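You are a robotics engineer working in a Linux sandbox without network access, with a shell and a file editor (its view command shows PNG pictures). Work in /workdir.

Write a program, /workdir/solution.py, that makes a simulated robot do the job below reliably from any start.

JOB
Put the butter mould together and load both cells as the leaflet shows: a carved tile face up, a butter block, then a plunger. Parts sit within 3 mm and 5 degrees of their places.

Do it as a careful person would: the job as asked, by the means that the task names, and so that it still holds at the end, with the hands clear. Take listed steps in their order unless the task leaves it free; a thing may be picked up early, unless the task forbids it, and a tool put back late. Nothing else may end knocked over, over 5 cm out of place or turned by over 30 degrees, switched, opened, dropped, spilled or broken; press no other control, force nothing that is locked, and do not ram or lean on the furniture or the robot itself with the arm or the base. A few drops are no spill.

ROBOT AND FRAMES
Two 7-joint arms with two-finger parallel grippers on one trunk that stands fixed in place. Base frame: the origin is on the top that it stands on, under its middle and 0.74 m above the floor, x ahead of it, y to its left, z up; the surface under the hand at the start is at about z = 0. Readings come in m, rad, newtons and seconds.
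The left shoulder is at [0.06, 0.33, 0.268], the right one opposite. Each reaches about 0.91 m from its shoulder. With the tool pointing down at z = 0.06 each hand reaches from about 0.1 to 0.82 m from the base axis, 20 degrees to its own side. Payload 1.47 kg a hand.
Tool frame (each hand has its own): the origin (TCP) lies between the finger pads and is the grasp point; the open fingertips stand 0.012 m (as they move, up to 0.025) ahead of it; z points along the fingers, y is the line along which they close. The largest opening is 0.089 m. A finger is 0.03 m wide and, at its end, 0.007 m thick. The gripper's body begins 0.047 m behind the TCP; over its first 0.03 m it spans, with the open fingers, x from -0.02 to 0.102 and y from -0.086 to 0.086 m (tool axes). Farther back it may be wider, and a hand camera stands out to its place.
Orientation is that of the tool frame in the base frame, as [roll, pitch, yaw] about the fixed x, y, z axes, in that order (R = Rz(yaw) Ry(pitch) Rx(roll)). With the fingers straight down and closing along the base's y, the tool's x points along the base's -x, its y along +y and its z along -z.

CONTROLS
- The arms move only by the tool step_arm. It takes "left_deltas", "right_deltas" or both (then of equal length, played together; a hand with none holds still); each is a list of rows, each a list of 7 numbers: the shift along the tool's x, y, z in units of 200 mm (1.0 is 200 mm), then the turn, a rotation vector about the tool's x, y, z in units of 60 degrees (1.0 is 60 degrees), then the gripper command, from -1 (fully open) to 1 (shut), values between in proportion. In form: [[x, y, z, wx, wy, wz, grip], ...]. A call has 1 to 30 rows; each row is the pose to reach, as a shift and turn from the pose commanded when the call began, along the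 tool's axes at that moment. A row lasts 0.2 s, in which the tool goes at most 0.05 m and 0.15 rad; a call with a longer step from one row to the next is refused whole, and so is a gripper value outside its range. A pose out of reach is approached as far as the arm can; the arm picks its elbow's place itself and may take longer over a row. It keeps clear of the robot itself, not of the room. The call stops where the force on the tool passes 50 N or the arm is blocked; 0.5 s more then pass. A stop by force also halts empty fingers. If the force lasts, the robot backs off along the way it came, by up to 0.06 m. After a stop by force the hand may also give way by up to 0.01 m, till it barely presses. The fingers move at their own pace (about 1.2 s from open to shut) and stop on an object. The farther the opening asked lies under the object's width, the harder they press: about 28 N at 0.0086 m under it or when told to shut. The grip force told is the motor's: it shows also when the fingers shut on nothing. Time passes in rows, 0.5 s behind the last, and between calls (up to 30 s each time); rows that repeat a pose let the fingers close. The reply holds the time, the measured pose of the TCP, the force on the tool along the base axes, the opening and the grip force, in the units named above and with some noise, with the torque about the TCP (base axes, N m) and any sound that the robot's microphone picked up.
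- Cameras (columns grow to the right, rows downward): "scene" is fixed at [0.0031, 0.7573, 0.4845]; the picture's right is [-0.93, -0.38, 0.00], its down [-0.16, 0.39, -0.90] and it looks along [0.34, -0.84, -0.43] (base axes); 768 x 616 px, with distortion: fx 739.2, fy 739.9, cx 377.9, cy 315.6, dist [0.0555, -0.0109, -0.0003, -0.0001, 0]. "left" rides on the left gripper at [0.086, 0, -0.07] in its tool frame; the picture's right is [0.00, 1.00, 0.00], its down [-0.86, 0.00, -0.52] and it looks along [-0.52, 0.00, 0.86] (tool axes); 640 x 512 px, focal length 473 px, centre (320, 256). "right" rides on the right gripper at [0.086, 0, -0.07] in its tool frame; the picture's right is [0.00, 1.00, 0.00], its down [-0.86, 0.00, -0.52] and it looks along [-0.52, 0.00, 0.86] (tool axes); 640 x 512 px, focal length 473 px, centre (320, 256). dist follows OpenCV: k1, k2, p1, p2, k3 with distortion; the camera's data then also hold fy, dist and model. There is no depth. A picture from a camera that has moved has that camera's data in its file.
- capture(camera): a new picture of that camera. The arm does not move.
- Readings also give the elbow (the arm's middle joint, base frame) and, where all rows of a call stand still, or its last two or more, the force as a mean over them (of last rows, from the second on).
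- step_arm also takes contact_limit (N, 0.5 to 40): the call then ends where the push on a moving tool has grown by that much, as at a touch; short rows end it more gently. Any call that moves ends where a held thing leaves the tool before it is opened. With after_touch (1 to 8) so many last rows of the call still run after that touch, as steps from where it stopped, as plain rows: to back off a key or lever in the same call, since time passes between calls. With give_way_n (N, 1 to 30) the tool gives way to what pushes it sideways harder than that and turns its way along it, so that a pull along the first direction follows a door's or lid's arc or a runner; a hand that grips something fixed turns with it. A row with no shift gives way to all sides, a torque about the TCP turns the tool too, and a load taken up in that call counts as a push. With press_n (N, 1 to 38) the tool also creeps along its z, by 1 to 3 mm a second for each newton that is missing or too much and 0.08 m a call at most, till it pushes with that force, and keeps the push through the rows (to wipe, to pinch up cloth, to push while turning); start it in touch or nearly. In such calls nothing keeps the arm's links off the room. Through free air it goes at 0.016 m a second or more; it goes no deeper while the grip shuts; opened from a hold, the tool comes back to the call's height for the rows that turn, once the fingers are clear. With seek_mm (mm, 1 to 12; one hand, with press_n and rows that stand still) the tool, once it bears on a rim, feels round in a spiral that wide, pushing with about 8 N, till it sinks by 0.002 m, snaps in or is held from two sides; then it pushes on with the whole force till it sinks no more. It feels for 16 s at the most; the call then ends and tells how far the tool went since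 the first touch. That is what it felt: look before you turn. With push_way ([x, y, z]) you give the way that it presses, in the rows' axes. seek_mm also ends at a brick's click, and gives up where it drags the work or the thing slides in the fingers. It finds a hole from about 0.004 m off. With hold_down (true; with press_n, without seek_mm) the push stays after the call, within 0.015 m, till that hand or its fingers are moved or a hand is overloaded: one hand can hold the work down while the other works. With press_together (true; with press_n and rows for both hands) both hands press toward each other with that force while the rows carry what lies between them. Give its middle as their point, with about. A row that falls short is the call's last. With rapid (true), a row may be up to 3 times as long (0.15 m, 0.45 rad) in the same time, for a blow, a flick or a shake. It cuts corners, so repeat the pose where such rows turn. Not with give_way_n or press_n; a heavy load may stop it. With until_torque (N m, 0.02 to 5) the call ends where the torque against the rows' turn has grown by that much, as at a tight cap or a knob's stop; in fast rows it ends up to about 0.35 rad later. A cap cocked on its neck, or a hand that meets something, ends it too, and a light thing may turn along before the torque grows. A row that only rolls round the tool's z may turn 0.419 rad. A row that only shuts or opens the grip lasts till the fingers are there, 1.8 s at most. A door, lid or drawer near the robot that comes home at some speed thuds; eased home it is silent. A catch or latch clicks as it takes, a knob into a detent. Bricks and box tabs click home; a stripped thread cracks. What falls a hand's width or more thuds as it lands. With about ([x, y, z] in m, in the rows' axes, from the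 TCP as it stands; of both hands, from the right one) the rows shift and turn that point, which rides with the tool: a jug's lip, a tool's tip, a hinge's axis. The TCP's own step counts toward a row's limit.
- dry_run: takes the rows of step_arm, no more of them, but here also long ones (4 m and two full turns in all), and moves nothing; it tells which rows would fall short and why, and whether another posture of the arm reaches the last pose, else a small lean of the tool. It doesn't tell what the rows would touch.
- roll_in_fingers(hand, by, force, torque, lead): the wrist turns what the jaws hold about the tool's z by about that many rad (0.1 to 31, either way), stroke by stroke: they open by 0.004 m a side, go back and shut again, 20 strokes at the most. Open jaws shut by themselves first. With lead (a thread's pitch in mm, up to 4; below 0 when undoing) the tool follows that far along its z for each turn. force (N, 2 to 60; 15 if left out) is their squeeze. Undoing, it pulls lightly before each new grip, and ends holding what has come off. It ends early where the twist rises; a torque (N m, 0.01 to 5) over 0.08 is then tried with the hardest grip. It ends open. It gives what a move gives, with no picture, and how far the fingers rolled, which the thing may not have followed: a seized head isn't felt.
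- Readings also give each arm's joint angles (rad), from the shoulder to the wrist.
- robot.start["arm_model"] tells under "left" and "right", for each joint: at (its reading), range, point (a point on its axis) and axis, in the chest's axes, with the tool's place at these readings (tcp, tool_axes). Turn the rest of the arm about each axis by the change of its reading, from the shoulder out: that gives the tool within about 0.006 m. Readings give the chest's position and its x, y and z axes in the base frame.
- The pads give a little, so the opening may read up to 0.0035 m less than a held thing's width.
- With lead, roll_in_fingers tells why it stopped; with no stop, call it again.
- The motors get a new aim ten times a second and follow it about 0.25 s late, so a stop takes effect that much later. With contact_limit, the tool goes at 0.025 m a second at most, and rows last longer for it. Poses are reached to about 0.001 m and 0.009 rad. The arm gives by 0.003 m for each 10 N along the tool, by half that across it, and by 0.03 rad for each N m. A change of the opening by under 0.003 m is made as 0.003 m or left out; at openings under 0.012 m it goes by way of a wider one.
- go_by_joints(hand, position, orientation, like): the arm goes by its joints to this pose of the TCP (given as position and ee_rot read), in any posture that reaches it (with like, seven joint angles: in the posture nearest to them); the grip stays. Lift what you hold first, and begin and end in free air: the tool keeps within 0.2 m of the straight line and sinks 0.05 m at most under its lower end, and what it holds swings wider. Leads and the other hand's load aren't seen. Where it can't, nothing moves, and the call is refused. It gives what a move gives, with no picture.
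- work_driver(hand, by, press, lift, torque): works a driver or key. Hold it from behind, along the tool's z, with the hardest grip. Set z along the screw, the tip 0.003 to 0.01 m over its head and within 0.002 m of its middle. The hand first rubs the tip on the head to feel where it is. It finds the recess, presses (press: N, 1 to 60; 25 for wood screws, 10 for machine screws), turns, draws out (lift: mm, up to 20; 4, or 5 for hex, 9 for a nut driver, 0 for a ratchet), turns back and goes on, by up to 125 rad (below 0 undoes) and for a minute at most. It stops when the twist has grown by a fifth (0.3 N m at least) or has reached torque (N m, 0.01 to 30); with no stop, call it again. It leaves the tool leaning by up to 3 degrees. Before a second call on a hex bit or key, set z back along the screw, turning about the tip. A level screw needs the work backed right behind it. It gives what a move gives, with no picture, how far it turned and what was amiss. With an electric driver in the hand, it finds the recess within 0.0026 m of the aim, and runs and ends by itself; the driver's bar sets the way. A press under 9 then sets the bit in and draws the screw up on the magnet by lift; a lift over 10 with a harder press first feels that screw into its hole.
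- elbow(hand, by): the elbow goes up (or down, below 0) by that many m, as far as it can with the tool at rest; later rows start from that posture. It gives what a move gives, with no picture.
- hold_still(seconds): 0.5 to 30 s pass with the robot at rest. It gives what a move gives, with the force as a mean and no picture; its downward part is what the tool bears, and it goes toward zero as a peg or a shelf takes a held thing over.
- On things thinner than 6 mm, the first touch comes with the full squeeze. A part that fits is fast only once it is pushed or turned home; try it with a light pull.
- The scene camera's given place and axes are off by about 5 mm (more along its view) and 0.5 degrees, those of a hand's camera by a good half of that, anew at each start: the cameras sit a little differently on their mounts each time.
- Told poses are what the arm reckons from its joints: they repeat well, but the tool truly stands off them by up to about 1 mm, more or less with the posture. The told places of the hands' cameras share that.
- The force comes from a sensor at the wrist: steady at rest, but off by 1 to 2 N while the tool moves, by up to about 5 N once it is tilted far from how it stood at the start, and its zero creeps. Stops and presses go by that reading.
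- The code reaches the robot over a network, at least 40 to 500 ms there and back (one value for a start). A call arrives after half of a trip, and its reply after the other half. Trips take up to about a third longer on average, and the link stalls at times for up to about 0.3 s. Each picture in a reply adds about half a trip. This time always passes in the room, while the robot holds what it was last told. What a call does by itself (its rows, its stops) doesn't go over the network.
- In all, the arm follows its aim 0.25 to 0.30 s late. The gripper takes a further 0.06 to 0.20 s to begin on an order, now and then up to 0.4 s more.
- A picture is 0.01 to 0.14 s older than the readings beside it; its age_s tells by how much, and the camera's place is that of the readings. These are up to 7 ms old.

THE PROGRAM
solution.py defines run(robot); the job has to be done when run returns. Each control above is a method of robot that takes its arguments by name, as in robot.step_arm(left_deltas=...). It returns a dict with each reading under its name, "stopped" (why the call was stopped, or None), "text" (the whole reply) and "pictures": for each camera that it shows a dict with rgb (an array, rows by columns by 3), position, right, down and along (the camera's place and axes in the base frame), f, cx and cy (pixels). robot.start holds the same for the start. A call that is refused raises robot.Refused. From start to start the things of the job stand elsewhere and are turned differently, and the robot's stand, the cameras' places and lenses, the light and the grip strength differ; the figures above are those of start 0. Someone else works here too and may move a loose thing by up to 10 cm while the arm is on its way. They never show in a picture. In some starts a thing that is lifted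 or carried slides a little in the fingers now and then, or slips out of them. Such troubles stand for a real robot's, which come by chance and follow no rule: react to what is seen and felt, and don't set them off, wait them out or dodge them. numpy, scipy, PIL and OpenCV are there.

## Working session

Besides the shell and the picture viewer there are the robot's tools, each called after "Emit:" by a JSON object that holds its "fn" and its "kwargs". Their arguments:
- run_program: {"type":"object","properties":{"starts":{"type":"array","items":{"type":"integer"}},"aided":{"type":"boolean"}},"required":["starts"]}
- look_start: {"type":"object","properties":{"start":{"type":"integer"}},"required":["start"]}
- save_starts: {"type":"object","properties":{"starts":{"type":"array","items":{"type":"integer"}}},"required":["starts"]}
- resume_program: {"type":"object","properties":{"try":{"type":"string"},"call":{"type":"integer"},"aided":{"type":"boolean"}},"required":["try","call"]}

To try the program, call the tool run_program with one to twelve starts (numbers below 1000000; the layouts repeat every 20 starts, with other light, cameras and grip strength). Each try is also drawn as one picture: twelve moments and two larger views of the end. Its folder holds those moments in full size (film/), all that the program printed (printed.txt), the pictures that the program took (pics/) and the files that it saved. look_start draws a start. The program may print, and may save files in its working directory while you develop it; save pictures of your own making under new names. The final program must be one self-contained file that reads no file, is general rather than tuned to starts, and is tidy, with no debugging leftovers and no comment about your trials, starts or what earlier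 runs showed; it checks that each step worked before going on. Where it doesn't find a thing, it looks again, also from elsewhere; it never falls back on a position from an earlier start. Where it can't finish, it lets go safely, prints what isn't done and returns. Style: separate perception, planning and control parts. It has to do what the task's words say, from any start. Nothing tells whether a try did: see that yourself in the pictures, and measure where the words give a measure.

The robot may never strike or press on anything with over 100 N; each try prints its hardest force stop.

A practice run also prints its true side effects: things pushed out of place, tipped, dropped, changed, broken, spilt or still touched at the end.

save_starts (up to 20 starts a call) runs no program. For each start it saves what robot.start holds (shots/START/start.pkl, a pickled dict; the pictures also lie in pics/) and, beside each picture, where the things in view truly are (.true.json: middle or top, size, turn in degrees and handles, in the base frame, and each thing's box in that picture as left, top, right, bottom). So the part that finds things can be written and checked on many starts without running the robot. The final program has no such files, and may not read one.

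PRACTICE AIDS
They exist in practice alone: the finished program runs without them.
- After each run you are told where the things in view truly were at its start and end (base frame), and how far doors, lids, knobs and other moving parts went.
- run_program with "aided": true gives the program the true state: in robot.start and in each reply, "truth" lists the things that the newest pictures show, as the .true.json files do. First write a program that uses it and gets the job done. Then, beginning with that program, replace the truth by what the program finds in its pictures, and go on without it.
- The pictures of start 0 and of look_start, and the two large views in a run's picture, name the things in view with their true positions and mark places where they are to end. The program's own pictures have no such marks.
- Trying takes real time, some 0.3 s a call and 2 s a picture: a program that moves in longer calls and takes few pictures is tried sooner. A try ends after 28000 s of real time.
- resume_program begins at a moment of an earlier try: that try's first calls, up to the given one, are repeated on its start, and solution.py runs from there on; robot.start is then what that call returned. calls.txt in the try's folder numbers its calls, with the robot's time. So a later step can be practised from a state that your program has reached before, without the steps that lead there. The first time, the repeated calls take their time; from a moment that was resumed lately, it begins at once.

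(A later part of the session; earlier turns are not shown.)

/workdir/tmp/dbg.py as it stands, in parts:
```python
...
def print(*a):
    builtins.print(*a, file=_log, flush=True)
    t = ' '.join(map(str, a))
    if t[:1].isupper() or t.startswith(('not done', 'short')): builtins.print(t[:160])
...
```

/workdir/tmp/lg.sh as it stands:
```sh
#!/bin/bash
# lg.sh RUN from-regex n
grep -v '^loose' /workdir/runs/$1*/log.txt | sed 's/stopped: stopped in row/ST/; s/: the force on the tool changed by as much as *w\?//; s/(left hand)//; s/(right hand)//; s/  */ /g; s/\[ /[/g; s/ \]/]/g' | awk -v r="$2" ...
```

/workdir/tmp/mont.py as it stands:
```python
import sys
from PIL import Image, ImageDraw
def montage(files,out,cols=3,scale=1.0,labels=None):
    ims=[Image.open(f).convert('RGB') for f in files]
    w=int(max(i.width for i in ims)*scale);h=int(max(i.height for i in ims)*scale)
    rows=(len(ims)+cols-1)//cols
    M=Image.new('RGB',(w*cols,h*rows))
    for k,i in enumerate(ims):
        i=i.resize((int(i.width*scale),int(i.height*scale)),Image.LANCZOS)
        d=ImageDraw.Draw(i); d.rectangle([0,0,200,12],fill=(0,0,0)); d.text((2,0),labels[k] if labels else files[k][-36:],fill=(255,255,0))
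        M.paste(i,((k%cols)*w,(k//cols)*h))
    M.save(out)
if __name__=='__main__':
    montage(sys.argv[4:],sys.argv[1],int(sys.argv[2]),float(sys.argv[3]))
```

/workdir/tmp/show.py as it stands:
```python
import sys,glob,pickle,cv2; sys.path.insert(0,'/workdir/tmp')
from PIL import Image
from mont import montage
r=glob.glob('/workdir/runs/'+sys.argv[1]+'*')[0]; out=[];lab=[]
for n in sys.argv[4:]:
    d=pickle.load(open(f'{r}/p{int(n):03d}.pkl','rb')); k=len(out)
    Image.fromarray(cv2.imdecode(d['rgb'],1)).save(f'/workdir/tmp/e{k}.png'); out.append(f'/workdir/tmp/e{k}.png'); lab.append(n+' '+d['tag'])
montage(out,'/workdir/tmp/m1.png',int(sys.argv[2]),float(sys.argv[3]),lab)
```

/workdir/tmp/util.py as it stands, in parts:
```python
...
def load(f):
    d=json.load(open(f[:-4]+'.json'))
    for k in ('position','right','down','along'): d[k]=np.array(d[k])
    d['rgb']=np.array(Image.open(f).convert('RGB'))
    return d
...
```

View /workdir/start0/pics/000_scene.png

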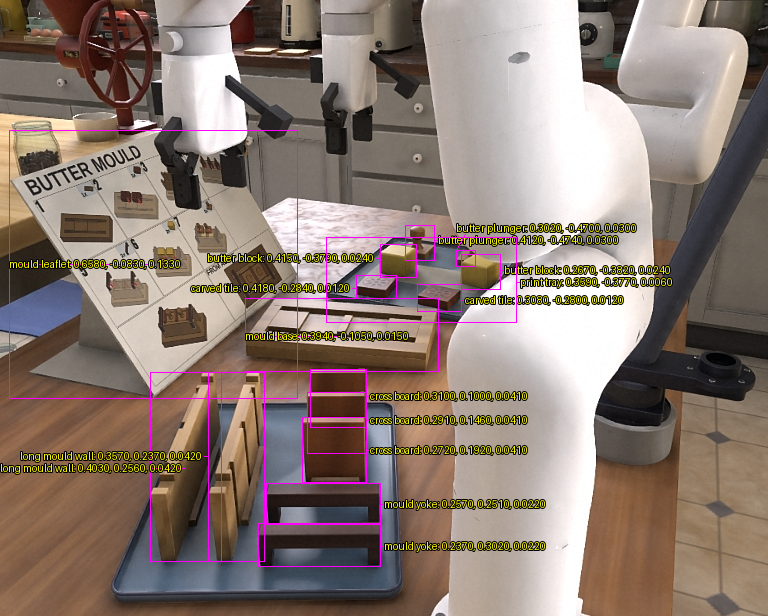

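```bash
cd /workdir; ls runs/014_start7 | head -20; tail -30 runs/014_start7/calls.txt | cut -c1-160; grep -n "butter" runs/014_start7/log.txt | head; grep -n "butter" runs/014_start0/log.txt | head -5; ls data pics | head -30
```

```text
calls.txt
film
film.png
log.txt
p001.pkl
p002.pkl
p003.pkl
p004.pkl
p005.pkl
p006.pkl
p007.pkl
p008.pkl
p009.pkl
p010.pkl
p011.pkl
p012.pkl
p013.pkl
p014.pkl
p015.pkl
p016.pkl
489 736.0 s step_arm
490 738.0 s step_arm
491 738.0 s capture
492 739.5 s step_arm
493 740.8 s step_arm
494 743.2 s step_arm
495 744.6 s step_arm
496 748.0 s step_arm
497 748.0 s capture
498 751.8 s step_arm
499 754.5 s step_arm
500 754.6 s capture
501 755.6 s step_arm
502 757.6 s step_arm
503 757.6 s capture
504 759.1 s step_arm
505 760.4 s step_arm
506 762.8 s step_arm
507 764.1 s step_arm
508 767.5 s step_arm
509 767.6 s capture
510 771.3 s step_arm
511 774.0 s step_arm
512 774.1 s capture
513 775.1 s step_arm
514 777.1 s step_arm
515 777.1 s capture
516 778.6 s step_arm
517 779.9 s step_arm
518 782.3 s step_arm
273:butter block right at 126.3 picture 73 lean 0 wrist 88 r 291
278:Trying again: the fingers did not close on the butter block
280:butter block right at 658.2 picture 76 lean 0 wrist 87 r 290
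284:Trying again: the fingers did not close on the butter block
286:butter block right at 675.8 picture 79 lean 0 wrist 87 r 290
290:Trying again: the fingers did not close on the butter block
292:butter block right at 693.3 picture 82 lean 0 wrist 87 r 289
296:Trying again: the fingers did not close on the butter block
298:butter block right at 710.9 picture 85 lean 0 wrist 86 r 289
302:Trying again: the fingers did not close on the butter block
200:butter block left at 578.3 picture 60 lean 0 wrist 202 r 288
202:Trying again: the butter block is not where it was seen
205:butter block right at 611.9 picture 68 lean 0 wrist 87 r 359
209:Trying again: the fingers did not close on the butter block
211:butter block right at 634.8 picture 71 lean 0 wrist 86 r 358
data:
v_base_left_00.pkl
v_base_left_01.pkl
v_base_left_02.pkl
v_base_left_03.pkl
v_base_left_04.pkl
v_base_left_05.pkl
v_base_left_06.pkl
v_base_left_07.pkl
v_base_left_08.pkl
v_base_left_09.pkl
v_base_left_10.pkl
v_finger_right_11.pkl
v_finger_right_12.pkl
v_finger_right_13.pkl
v_finger_right_14.pkl
v_finger_right_15.pkl
v_finger_right_16.pkl
v_print_right_00.pkl
v_print_right_01.pkl
v_print_right_02.pkl
v_print_right_03.pkl
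v_print_right_04.pkl
v_print_right_05.pkl
v_print_right_06.pkl
v_print_right_07.pkl
v_print_right_08.pkl
v_print_right_09.pkl
v_print_right_10.pkl
v_wall_left_11.pkl
```

```bash
cd /workdir; for r in 014_start7 014_start0; do grep -A6 "^butter" runs/$r/log.txt | grep -E "shut|^butter|down|hover" | cut -c1-130 | head -14; echo; done; grep -n "" runs/014_start7/calls.txt | sed -n '395,440p' | cut -c1-80 | tr '\n' ';'
```

```text
butter block right at 126.3 picture 73 lean 0 wrist 88 r 291
   hover [-0.74 -0.09  0.76 -0.    0.    0.44] [1.0] 60
   down [-0.1  -0.2   0.05 -0.    0.    0.1 ] [0.97] 60
   shut 50.0 0.7 [-0.3 -0.4  0.2] [ 0.25  0.45  0.21  0.09 -0.23  0.39] [0.335, -0.232, -0.372, 2.875, -0.185, 0.49, -1.478]
butter block right at 658.2 picture 76 lean 0 wrist 87 r 290
   hover [ 0.38 -2.25 -1.89 -0.    0.    0.48] [0.91] 58
   down [-0.02  0.05  1.15 -0.    0.   -0.03] [0.83] 58
   shut 48.8 0.0 [-0.5 -0.5  0.9] [-0.21 -0.01  1.1   0.21 -0.11  0.06] [0.335, -0.22, -0.38, 2.876, -0.18, 0.48, -1.508]
butter block right at 675.8 picture 79 lean 0 wrist 87 r 290
   hover [ 0.12 -2.22 -1.91 -0.    0.    0.47] [0.88] 58
   down [-0.05 -0.16  1.43 -0.    0.   -0.07] [0.87] 58
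   shut 48.8 0.0 [0.1 0.  0.5] [-0.31  0.06  1.83  0.02 -0.17 -0.06] [0.328, -0.222, -0.374, 2.88, -0.182, 0.476, -1.513]
butter block right at 693.3 picture 82 lean 0 wrist 87 r 289
   hover [ 0.35 -2.38 -1.99 -0.    0.    0.61] [0.88] 58

butter block left at 578.3 picture 60 lean 0 wrist 202 r 288
   hover [-0.58 -0.81 -0.1   0.   -0.    3.45] [0.25] 57
butter block right at 611.9 picture 68 lean 0 wrist 87 r 359
   hover [-0.85 -0.15 -0.43 -0.    0.    1.32] [1.0] 60
   down [-0.41 -0.12  0.36 -0.    0.   -0.22] [0.93] 60
   shut 48.8 2.1 [ 0.4 -0.2  0.9] [ 0.23  1.22  0.68 -0.04 -0.23 -0.03] [0.185, -0.003, -0.326, 2.649, -0.009, 0.496, -1.632]
butter block right at 634.8 picture 71 lean 0 wrist 86 r 358
   hover [-0.25  0.31 -0.42  0.    0.    0.65] [1.0] 60
   down [-0.37  0.02  0.58  0.    0.   -0.13] [0.97] 60
   shut 48.8 2.3 [ 0.3 -0.1  1.1] [ 0.05  0.05  0.3  -0.09  0.23 -0.05] [0.185, -0.007, -0.33, 2.651, 0.002, 0.496, -1.655]
butter block right at 656.4 picture 74 lean 0 wrist 85 r 358
   hover [-0.42 -0.62 -0.42 -0.    0.    0.56] [1.0] 60
   down [ 0.04 -0.03  0.29 -0.    0.   -0.1 ] [0.97] 60
   shut 48.8 3.1 [ 0.5 -0.3  1.1] [-0.12  0.27  0.24  0.02 -0.11 -0.1 ] [0.182, -0.007, -0.325, 2.651, -0.007, 0.496, -1.658]

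395:395 587.8 s step_arm;396:396 589.1 s step_arm;397:397 591.5 s step_arm;398:398 592.9 s step_arm;399:399 597.0 s step_arm;400:400 599.9 s step_arm;401:401 600.1 s capture;402:402 604.9 s step_arm;403:403 607.7 s step_arm;404:404 610.4 s step_arm;405:405 610.5 s capture;406:406 611.5 s step_arm;407:407 613.5 s step_arm;408:408 613.5 s capture;409:409 615.1 s step_arm;410:410 616.5 s step_arm;411:411 618.7 s step_arm;412:412 622.0 s step_arm;413:413 624.0 s step_arm;414:414 624.1 s capture;415:415 625.6 s step_arm;416:416 626.4 s step_arm;417:417 627.5 s step_arm;418:418 629.5 s step_arm;419:419 631.3 s step_arm;420:420 632.8 s step_arm;421:421 634.2 s step_arm;422:422 636.6 s step_arm;423:423 636.6 s capture;424:424 637.9 s step_arm;425:425 641.1 s step_arm;426:426 642.9 s step_arm;427:427 645.6 s step_arm;428:428 645.7 s capture;429:429 646.7 s step_arm;430:430 648.7 s step_arm;431:431 648.7 s capture;432:432 650.7 s step_arm;433:433 652.1 s step_arm;434:434 654.4 s step_arm;435:435 655.8 s step_arm;436:436 658.2 s step_arm;437:437 658.2 s capture;438:438 660.9 s step_arm;439:439 663.7 s step_arm;440:440 663.7 s capture;
```

```bash
cd /workdir; tmp/lg.sh 014_start7 "^yoke" 75 140
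```

```text
yoke left at 312.6 picture 43 lean -18 wrist 196 r 162
 hover [-1.99 -0.5 0.12 -0. 0. 0.08] [0.97] 72
 down [0.26 0.07 0.61 -0. 0. 0.02] [0.99] 72
 shut 16.0 25.6 [-0.3 0.2 0.] [0.04 -0.21 1.32 0.06 0.07 0.07] [-0.62, -0.541, 0.656, 3.005, 0.473, 0.963, -0.138]
 held tight [0.26 0.2 0.87 0. 0. -0.15] 0.78 0.69 52 
 held wide [2.19 0.18 0.97 -0.01 -0.76 -0.18] 0.9 0.94 50 *
 base [0.44 0.39 0.04 0. -0. -0.05] 1.0 26
 wall [-0.26 -0.06 -0.03 0.13 -0. 0.05] 0.96 56
 wall [0.29 -0.11 0.03 0.05 -0. -0.01] 0.81 55
 settled 4 0.45
 ST 3 [183.8 -71.5 121.5] [-0.4 0.7 0.1] 16.0
 down to [-0.28 0.31 4.58 -0.21 -0.1 -0.05] True [-0.4 0.7 0.1] [-0.06, -0.03, 0.0]
 held tight [0.01 0.01 -0.02 -0.01 -0.01 -0.] 0.94 0.96 50 
 held wide [0.05 0.01 -0.06 -0.01 0.02 -0.01] 0.96 0.97 50 *
 base [0.29 -0. -0.01 -0. -0. 0.05] 1.0 26
 wall [-0.3 -0.03 -0.01 0.09 -0. 0.01] 0.93 60
 wall [0.38 -0.05 -0.01 -0.02 0. -0.02] 0.72 54
 settled 0 0.22
 ST 3 [183.3 -72. 121.2] [-0.5 0.8 0.5] 16.0
 down to [0.28 -0.38 4.33 0. -0.4 0.03] True [-0.5 0.8 0.5] [-0.05, -0.04, 0.0]
 held tight [0.06 0.01 -0.07 -0.01 -0.07 -0.01] 0.98 0.99 50 
 held wide [0.01 0.01 0.01 -0.01 -0.14 -0.] 0.98 0.99 50 *
 base [-0.19 0.08 0.01 0. 0. -0.01] 1.0 26
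 wall [-0.34 -0.05 -0.06 0.08 -0. 0.01] 0.91 61
 wall [0.12 0.07 0.01 -0.15 0. 0.03] 0.79 58
 settled 0 0.59
 ST 3 [183.8 -72.4 121.5] [-0.5 0.5 0.1] 16.0
 down to [0.31 -0.53 4.65 0.06 0.14 0.27] True [-0.5 0.5 0.1] [-0.05, -0.06, -0.01]
 held tight [-0.01 0.02 0.02 -0. 0.02 0.01] 0.94 0.96 50 
 held wide [0.04 0.01 -0.04 -0.01 0.07 0.] 0.96 0.97 50 *
 base [-0.12 0.03 -0.01 -0. -0. -0.] 0.96 27
 wall [-0.32 -0.09 -0.04 0.16 -0. -0.01] 0.94 61
 wall [0.13 0.11 -0.01 -0.21 0. 0.03] 0.79 58
 settled 0 0.62
 ST 3 [182.9 -72.9 121.3] [-0.8 0.6 0.3] 16.0
 down to [0.86 -0.13 4.46 0.05 -0.32 -0.16] True [-0.8 0.6 0.3] [-0.01, -0.06, -0.01]
 held tight [0.05 -0. -0.07 -0. -0.04 0.02] 0.98 0.99 50 *
 held wide [0.03 0. -0.05 0. -0.07 0.03] 0.98 0.99 50 
 base [0.23 -0.25 -0. -0. 0. -0.01] 1.0 26
 wall [-0.28 -0.04 -0.01 0.1 -0. -0.01] 0.9 61
 wall [0.17 0.04 0.01 -0.12 0. 0.05] 0.78 58
 settled 3 0.48
 ST 3 [184.4 -73.2 121.4] [-0.3 0.8 0.2] 16.0
 down to [-0.02 0.31 4.67 0.05 0.11 0.16] True [-0.3 0.8 0.2] [-0.01, -0.04, 0.0]
 held tight [-0.02 -0.02 0.02 -0. -0.01 -0.02] 0.98 0.99 50 *
 held wide [0.02 -0.02 -0.02 -0.01 0.02 -0.03] 0.98 0.99 50 
 base [-0.05 0.03 0.01 0. 0. -0.02] 1.0 27
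 wall [-0.23 -0.1 0. 0.17 0. 0.01] 0.9 57
 wall [0.84 0.16 -0. -0.19 0. 0.03] 0.89 59
 settled 1 0.7
 ST 3 [183.5 -71.9 121.4] [-0.6 0.6 0.1] 16.0
 down to [0.84 0.19 4.63 0.05 0.01 -0.27] True [-0.6 0.6 0.1] [-0.05, -0.06, -0.02]
 held tight [-0.01 0.01 0. -0. -0.01 0.01] 0.98 0.99 50 *
 held wide [0.01 0.01 -0.02 -0. -0.01 0.01] 0.98 0.99 50 
 base [-0.27 0.18 0.01 0. 0. 0.01] 1.0 26
 wall [-0.46 -0.09 -0.02 0.15 -0. 0.01] 0.91 62
 wall [0.32 -0.03 -0.06 -0.17 0. 0.03] 0.94 68
 settled 2 0.69
 ST 3 [183.8 -71.8 121.2] [-0.4 0.4 0.1] 16.0
 down to [0.04 -0.66 4.41 -0.06 -0.15 0.13] True [-0.4 0.4 0.1] [-0.02, -0.02, 0.0]
 held tight [0. 0.02 0. 0. 0. 0.02] 0.96 0.97 50 *
 held wide [-0. 0.01 0. 0. 0. 0.02] 0.96 0.97 50 
 base [0.12 -0.1 -0.01 -0. -0. 0.01] 1.0 26
 wall [-0.44 -0.08 -0.02 0.15 -0. 0.03] 0.9 62
 wall [0.36 -0.07 -0.06 -0.11 0. 0.01] 0.95 68
 settled 0 0.55
 ST 3 [182.4 -72.6 121.3] [0.2 1.1 0.4] 16.0
 down to [0.26 0.05 4.53 -0.06 -0.04 0.05] True [0.2 1.1 0.4] [0.01, -0.03, -0.05]
Trying again: the yoke does not go in
 ST 13 [224.2 330.1 51.5] [-0.2 0.4 0.1] 16.0
find base 0.93
yoke left at 438.5 picture 54 lean -18 wrist 197 r 160
 hover [-0.9 0.59 0.01 -0. 0. -0.04] [0.95] 72
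 down [-0.19 -0.19 0.28 -0. -0. 0.01] [0.99] 72
 shut 16.0 24.5 [-0.6 0.6 -0.2] [-0.61 -0.59 0.28 -0.06 -0.03 -0.11] [-0.576, -0.541, 0.606, 3.012, 0.445, 0.963, -0.117]
```

```bash
cd /workdir; python3 - <<'E'
import json,glob,collections
S=collections.defaultdict(set)
for f in sorted(glob.glob('shots/*/pics/*.true.json')):
    d=json.load(open(f))
    L=d if isinstance(d,list) else d.get('things',d)
    for t in L:
        S[t['name']].add(tuple(t.get('size',[])))
for k,v in S.items(): print(k,len(v),list(v)[:6])
E
grep -A5 "^butter" runs/014_start7/log.txt | grep shut | cut -c1-60; python3 tmp/show.py 014_start7 3 0.8 75 78 81 77 80 83
```

```text
mould base 1 [(0.25, 0.14, 0.03)]
long mould wall 1 [(0.21, 0.014, 0.076)]
cross board 1 [(0.01, 0.062, 0.074)]
mould yoke 1 [(0.016, 0.107, 0.036)]
carved tile 1 [(0.052, 0.052, 0.016)]
butter block 1 [(0.05, 0.05, 0.04)]
butter plunger 1 [(0.052, 0.052, 0.052)]
mould leaflet 1 [(0.42, 0.193, 0.265)]
print tray 1 [(0.3, 0.25, 0.011)]
wall tray 1 [(0.3, 0.25, 0.012)]
yellow t-shirt 1 [()]
   shut 50.0 0.7 [-0.3 -0.4  0.2] [ 0.25  0.45  0.21  0.09 -
   shut 48.8 0.0 [-0.5 -0.5  0.9] [-0.21 -0.01  1.1   0.21 -
   shut 48.8 0.0 [0.1 0.  0.5] [-0.31  0.06  1.83  0.02 -0.1
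   shut 48.1 1.0 [-0.2  0.   1.1] [-0.12  0.24  1.24 -0.21  
   shut 48.1 0.5 [0.1 0.  1.1] [-0.09 -0.24  1.04  0.2   0. 
   shut 48.8 2.0 [0.  0.1 1.2] [-0.21 -0.36  0.68  0.03 -0.1
   shut 48.8 2.3 [-0.2  0.1  1.7] [ 0.09  0.35  0.15  0.09  
   shut 48.8 2.4 [ 0.  -0.3  0.9] [-0.33 -0.13  0.58  0.09 -
```

View /workdir/tmp/m1.png

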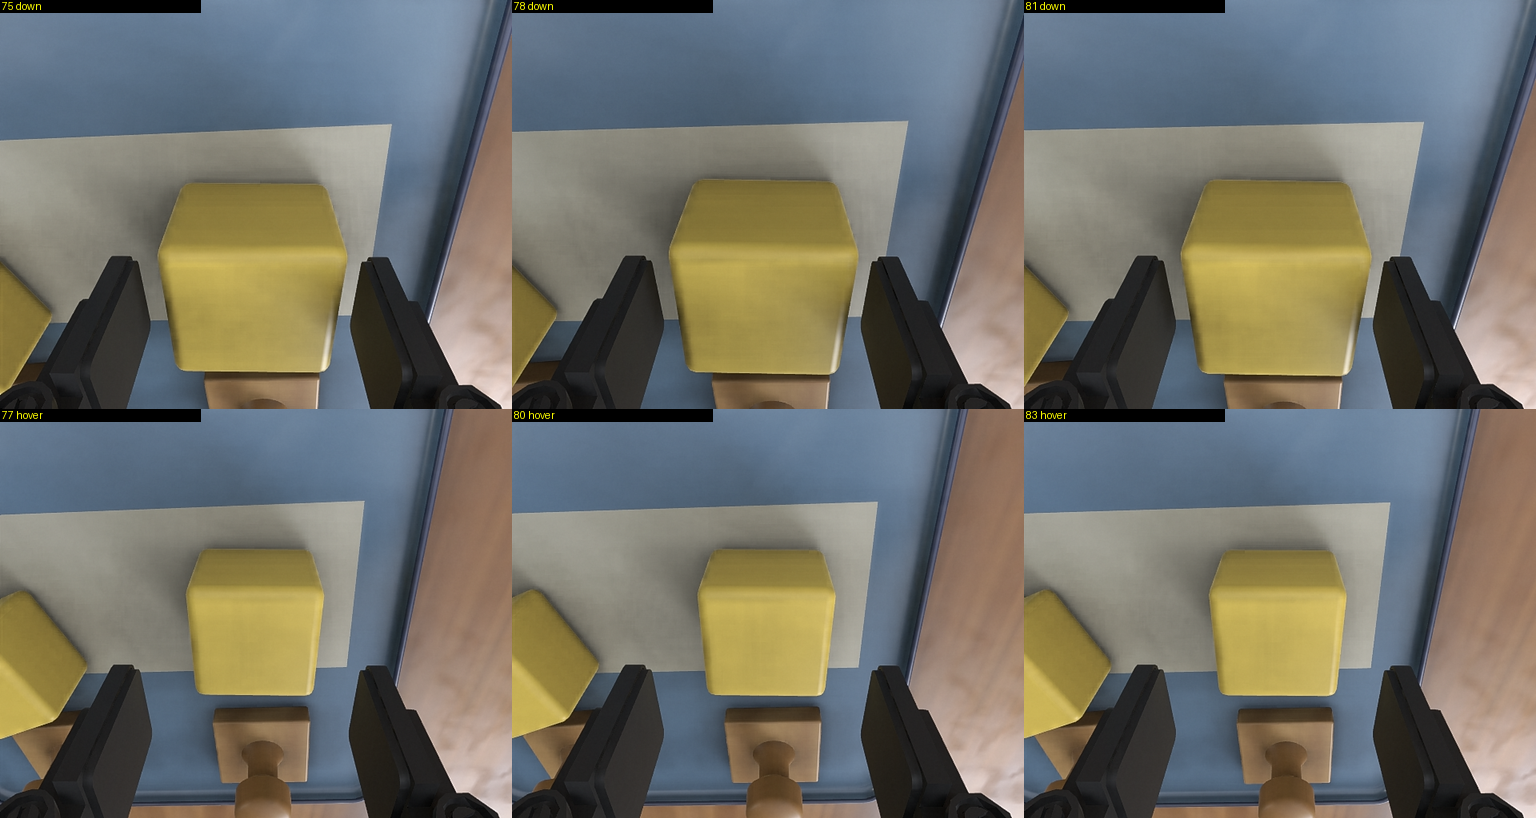

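```bash
cd /workdir; cat > solution.py <<'E'
import numpy as np
def run(robot):
    def go(o, z=0, n=2):
        g = 1 - 2*o/88.7
        r = robot.step_arm(right_deltas=[[0,0,z/200*(k+1)/n,0,0,0,g] for k in range(n)])
        return r
    def s(r): return '%.1f/%.1f' % (r['right_grip_width']*1000, r['right_gripper_force'])
    for o in (49, 48, 47.5, 47, 46.5, 46):
        out = [s(go(o))]
        out.append(s(go(o, n=3)))
        out.append(s(go(o, -10, 4)))
        r = robot.hold_still(seconds=1.0); out.append(s(r)); out.append(r['right_contact_force'])
        out.append(s(go(o, 10, 4)))
        out.append(s(go(62, n=4)))
        print(o, *out)
    for seq in ((53,50,47),(52,49,46),(51.5,48.5,45.5)):
        print(seq, [s(go(o, n=4)) for o in seq], s(go(62, n=4)))
    go(62,-50,8)
E
```

```text
(no output)
```

Emit:
{"fn": "resume_program", "kwargs": {"try": "014_start7", "call": 431}}

```text
start 7: the program ran to its end; ended at 721 s after 49 calls; force stops 0; side effects: none; picture: runs/015_start7/film.png
truly, at the start (base frame, m): mould base middle [0.266, -0.041, 0.015], turned -163.0 degrees; long mould wall middle [0.368, 0.321, 0.042], turned -73.0 degrees; long mould wall middle [0.321, 0.307, 0.042], turned 107.0 degrees; cross board middle [0.233, 0.269, 0.041], turned -73.0 degrees; cross board middle [0.247, 0.221, 0.041], turned -73.0 degrees; cross board middle [0.262, 0.174, 0.041], turned -73.0 degrees; mould yoke middle [0.207, 0.382, 0.022], turned -73.0 degrees; mould yoke middle [0.223, 0.329, 0.022], turned -73.0 degrees; carved tile middle [0.343, -0.234, 0.012], turned -81.0 degrees; butter block middle [0.351, -0.329, 0.024], turned -88.0 degrees; butter plunger middle [0.36, -0.423, 0.03], turned -85.0 degrees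; carved tile middle [0.232, -0.264, 0.012], turned -104.0 degrees; butter block middle [0.236, -0.361, 0.024], turned 26.0 degrees; butter plunger middle [0.25, -0.433, 0.03], turned -80.0 degrees; print tray middle [0.296, -0.334, 0.006], turned -85.0 degrees; mould leaflet middle [0.626, 0.055, 0.133], turned -94.0 degrees
truly, at the end (base frame, m): mould base middle [0.266, -0.041, 0.015], turned -163.0 degrees; long mould wall middle [0.255, -0.008, 0.058], turned -163.0 degrees; long mould wall middle [0.275, -0.075, 0.058], turned 17.0 degrees; cross board middle [0.329, -0.022, 0.067], turned -163.0 degrees; cross board middle [0.203, -0.061, 0.067], turned 17.0 degrees; cross board middle [0.266, -0.041, 0.067], turned 17.0 degrees; mould yoke middle [0.348, -0.017, 0.086], turned -163.0 degrees; mould yoke middle [0.181, -0.067, 0.086], turned -163.0 degrees; butter block middle [0.351, -0.329, 0.024], turned -87.0 degrees; butter plunger middle [0.36, -0.423, 0.03], turned -85.0 degrees; butter block middle [0.236, -0.361, 0.024], turned 26.0 degrees; butter plunger middle [0.25, -0.433, 0.03], turned -80.0 degrees; print tray middle [0.296, -0.334, 0.006], turned -85.0 degrees; wall tray middle [0.287, 0.296, 0.006], turned -73.0 degrees; yellow t-shirt middle [0.26, 0.602, 0.022], its own corners (two of the hem, then the upper outer ends) [[0.283, 0.551, 0.003], [0.254, 0.606, 0.002], [0.322, 0.634, 0.001], [0.145, 0.558, 0.002]], the middle of its top edge [0.225, 0.647, 0.002], 22% lying open
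49 49.7/0.8 49.7/0.6 49.7/0.7 49.7/0.2 [-0.5, 0.0, 0.5] 49.7/0.8 61.6/0.0
48 48.8/2.4 48.8/2.3 48.8/2.5 48.8/2.7 [-0.3, 0.0, -0.4] 48.8/2.6 62.5/0.1
47.5 48.4/2.3 48.4/2.6 48.4/2.3 48.4/2.7 [-0.4, -0.3, -0.7] 48.4/2.4 62.5/0.1
47 50.8/0.1 47.5/2.0 47.2/1.1 47.2/1.2 [-0.3, -0.1, -0.5] 47.2/1.7 62.5/0.1
46.5 47.2/2.0 47.2/2.1 47.2/1.8 47.2/1.6 [-0.6, -0.6, -0.3] 47.2/1.9 61.9/0.0
46 46.8/2.3 46.8/2.1 46.8/2.6 46.8/2.8 [-0.4, -0.2, -0.2] 46.8/2.3 61.6/0.0
(53, 50, 47) ['52.7/0.0', '49.7/0.2', '47.2/0.8'] 62.5/0.1
(52, 49, 46) ['52.4/0.0', '49.1/0.0', '47.2/1.7'] 61.9/0.0
(51.5, 48.5, 45.5) ['52.0/0.2', '48.8/0.0', '46.4/3.8'] 61.9/0.0
```

```bash
cd /workdir; cat > solution.py <<'E'
import numpy as np
def run(robot):
    def go(o, z=0, n=2):
        g = 1 - 2*o/88.7
        r = robot.step_arm(right_deltas=[[0,0,z/200*(k+1)/n,0,0,0,g] for k in range(n)])
        return r
    def s(r): return '%.1f/%.1f' % (r['right_grip_width']*1000, r['right_gripper_force'])
    for o in (45, 44, 43):
        out = [s(go(o))]
        out.append(s(go(o, n=3)))
        out.append(s(go(o, -10, 4)))
        robot.capture(camera='right')
        r = robot.hold_still(seconds=5.0); out.append(s(r)); out.append(r['right_contact_force'])
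        out.append(s(go(o, 10, 4)))
        out.append(s(go(62, n=4)))
        print(o, *out)
    robot.capture(camera='right')
    go(62,-50,8)
E
```

```text
(no output)
```

Emit:
{"fn": "resume_program", "kwargs": {"try": "014_start7", "call": 431}}

```text
start 7: the program ran to its end; ended at 691 s after 23 calls; force stops 0; side effects: none; picture: runs/016_start7/film.png
truly, at the start (base frame, m): mould base middle [0.266, -0.041, 0.015], turned -163.0 degrees; long mould wall middle [0.368, 0.321, 0.042], turned -73.0 degrees; long mould wall middle [0.321, 0.307, 0.042], turned 107.0 degrees; cross board middle [0.233, 0.269, 0.041], turned -73.0 degrees; cross board middle [0.247, 0.221, 0.041], turned -73.0 degrees; cross board middle [0.262, 0.174, 0.041], turned -73.0 degrees; mould yoke middle [0.207, 0.382, 0.022], turned -73.0 degrees; mould yoke middle [0.223, 0.329, 0.022], turned -73.0 degrees; carved tile middle [0.343, -0.234, 0.012], turned -81.0 degrees; butter block middle [0.351, -0.329, 0.024], turned -88.0 degrees; butter plunger middle [0.36, -0.423, 0.03], turned -85.0 degrees; carved tile middle [0.232, -0.264, 0.012], turned -104.0 degrees; butter block middle [0.236, -0.361, 0.024], turned 26.0 degrees; butter plunger middle [0.25, -0.433, 0.03], turned -80.0 degrees; print tray middle [0.296, -0.334, 0.006], turned -85.0 degrees; mould leaflet middle [0.626, 0.055, 0.133], turned -94.0 degrees
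truly, at the end (base frame, m): mould base middle [0.266, -0.041, 0.015], turned -163.0 degrees; long mould wall middle [0.255, -0.008, 0.058], turned -163.0 degrees; long mould wall middle [0.275, -0.075, 0.058], turned 17.0 degrees; cross board middle [0.329, -0.022, 0.067], turned -163.0 degrees; cross board middle [0.203, -0.061, 0.067], turned 17.0 degrees; cross board middle [0.266, -0.041, 0.067], turned 17.0 degrees; mould yoke middle [0.348, -0.017, 0.086], turned -163.0 degrees; mould yoke middle [0.181, -0.067, 0.086], turned -163.0 degrees; butter block middle [0.351, -0.329, 0.024], turned -88.0 degrees; butter plunger middle [0.36, -0.423, 0.03], turned -85.0 degrees; butter block middle [0.236, -0.361, 0.024], turned 26.0 degrees; butter plunger middle [0.25, -0.433, 0.03], turned -80.0 degrees; print tray middle [0.296, -0.334, 0.006], turned -85.0 degrees; wall tray middle [0.287, 0.296, 0.006], turned -73.0 degrees; yellow t-shirt middle [0.26, 0.602, 0.022], its own corners (two of the hem, then the upper outer ends) [[0.283, 0.551, 0.003], [0.254, 0.606, 0.002], [0.322, 0.634, 0.001], [0.145, 0.558, 0.002]], the middle of its top edge [0.225, 0.647, 0.002], 22% lying open
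45 47.2/7.4 47.2/7.3 47.2/6.7 47.2/6.0 [-0.4, -0.3, -0.3] 47.2/6.8 61.9/0.0
44 46.8/10.1 46.8/10.4 46.8/9.6 46.8/9.8 [-0.5, -0.2, -0.5] 46.8/9.4 62.5/0.1
43 46.4/11.6 46.4/11.9 46.4/11.7 46.4/12.1 [-0.5, -0.1, -0.1] 46.4/11.8 61.9/0.1
```

```bash
cd /workdir; sed -i 's/for o in (45, 44, 43)/for o in (41, 30)/' solution.py
```

```text
(no output)
```

Emit:
{"fn": "resume_program", "kwargs": {"try": "014_start7", "call": 431}}

```text
start 7: the program ran to its end; ended at 678 s after 16 calls; force stops 0; side effects: mould butter broken; picture: runs/017_start7/film.png
truly, at the start (base frame, m): mould base middle [0.266, -0.041, 0.015], turned -163.0 degrees; long mould wall middle [0.368, 0.321, 0.042], turned -73.0 degrees; long mould wall middle [0.321, 0.307, 0.042], turned 107.0 degrees; cross board middle [0.233, 0.269, 0.041], turned -73.0 degrees; cross board middle [0.247, 0.221, 0.041], turned -73.0 degrees; cross board middle [0.262, 0.174, 0.041], turned -73.0 degrees; mould yoke middle [0.207, 0.382, 0.022], turned -73.0 degrees; mould yoke middle [0.223, 0.329, 0.022], turned -73.0 degrees; carved tile middle [0.343, -0.234, 0.012], turned -81.0 degrees; butter block middle [0.351, -0.329, 0.024], turned -88.0 degrees; butter plunger middle [0.36, -0.423, 0.03], turned -85.0 degrees; carved tile middle [0.232, -0.264, 0.012], turned -104.0 degrees; butter block middle [0.236, -0.361, 0.024], turned 26.0 degrees; butter plunger middle [0.25, -0.433, 0.03], turned -80.0 degrees; print tray middle [0.296, -0.334, 0.006], turned -85.0 degrees; mould leaflet middle [0.626, 0.055, 0.133], turned -94.0 degrees
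truly, at the end (base frame, m): mould base middle [0.266, -0.041, 0.015], turned -163.0 degrees; long mould wall middle [0.255, -0.008, 0.058], turned -163.0 degrees; long mould wall middle [0.275, -0.075, 0.058], turned 17.0 degrees; cross board middle [0.329, -0.022, 0.067], turned -163.0 degrees; cross board middle [0.203, -0.061, 0.067], turned 17.0 degrees; cross board middle [0.266, -0.041, 0.067], turned 17.0 degrees; mould yoke middle [0.348, -0.017, 0.086], turned -163.0 degrees; mould yoke middle [0.181, -0.067, 0.086], turned -163.0 degrees; butter block middle [0.351, -0.329, 0.024], turned -87.0 degrees; butter plunger middle [0.36, -0.423, 0.03], turned -85.0 degrees; butter block middle [0.236, -0.361, 0.024], turned 26.0 degrees; butter plunger middle [0.25, -0.433, 0.03], turned -80.0 degrees; print tray middle [0.296, -0.334, 0.006], turned -85.0 degrees; wall tray middle [0.287, 0.296, 0.006], turned -73.0 degrees; yellow t-shirt middle [0.26, 0.602, 0.022], its own corners (two of the hem, then the upper outer ends) [[0.283, 0.551, 0.003], [0.254, 0.606, 0.002], [0.322, 0.634, 0.001], [0.145, 0.558, 0.002]], the middle of its top edge [0.225, 0.647, 0.002], 22% lying open
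41 45.2/13.5 45.2/13.1 45.2/13.1 45.2/13.2 [-0.5, -0.1, -0.5] 45.2/13.4 61.6/0.1
30 36.4/22.5 36.4/22.4 36.4/17.3 36.4/17.9 [-0.4, -0.3, -0.3] 36.4/17.1 61.6/0.1
```

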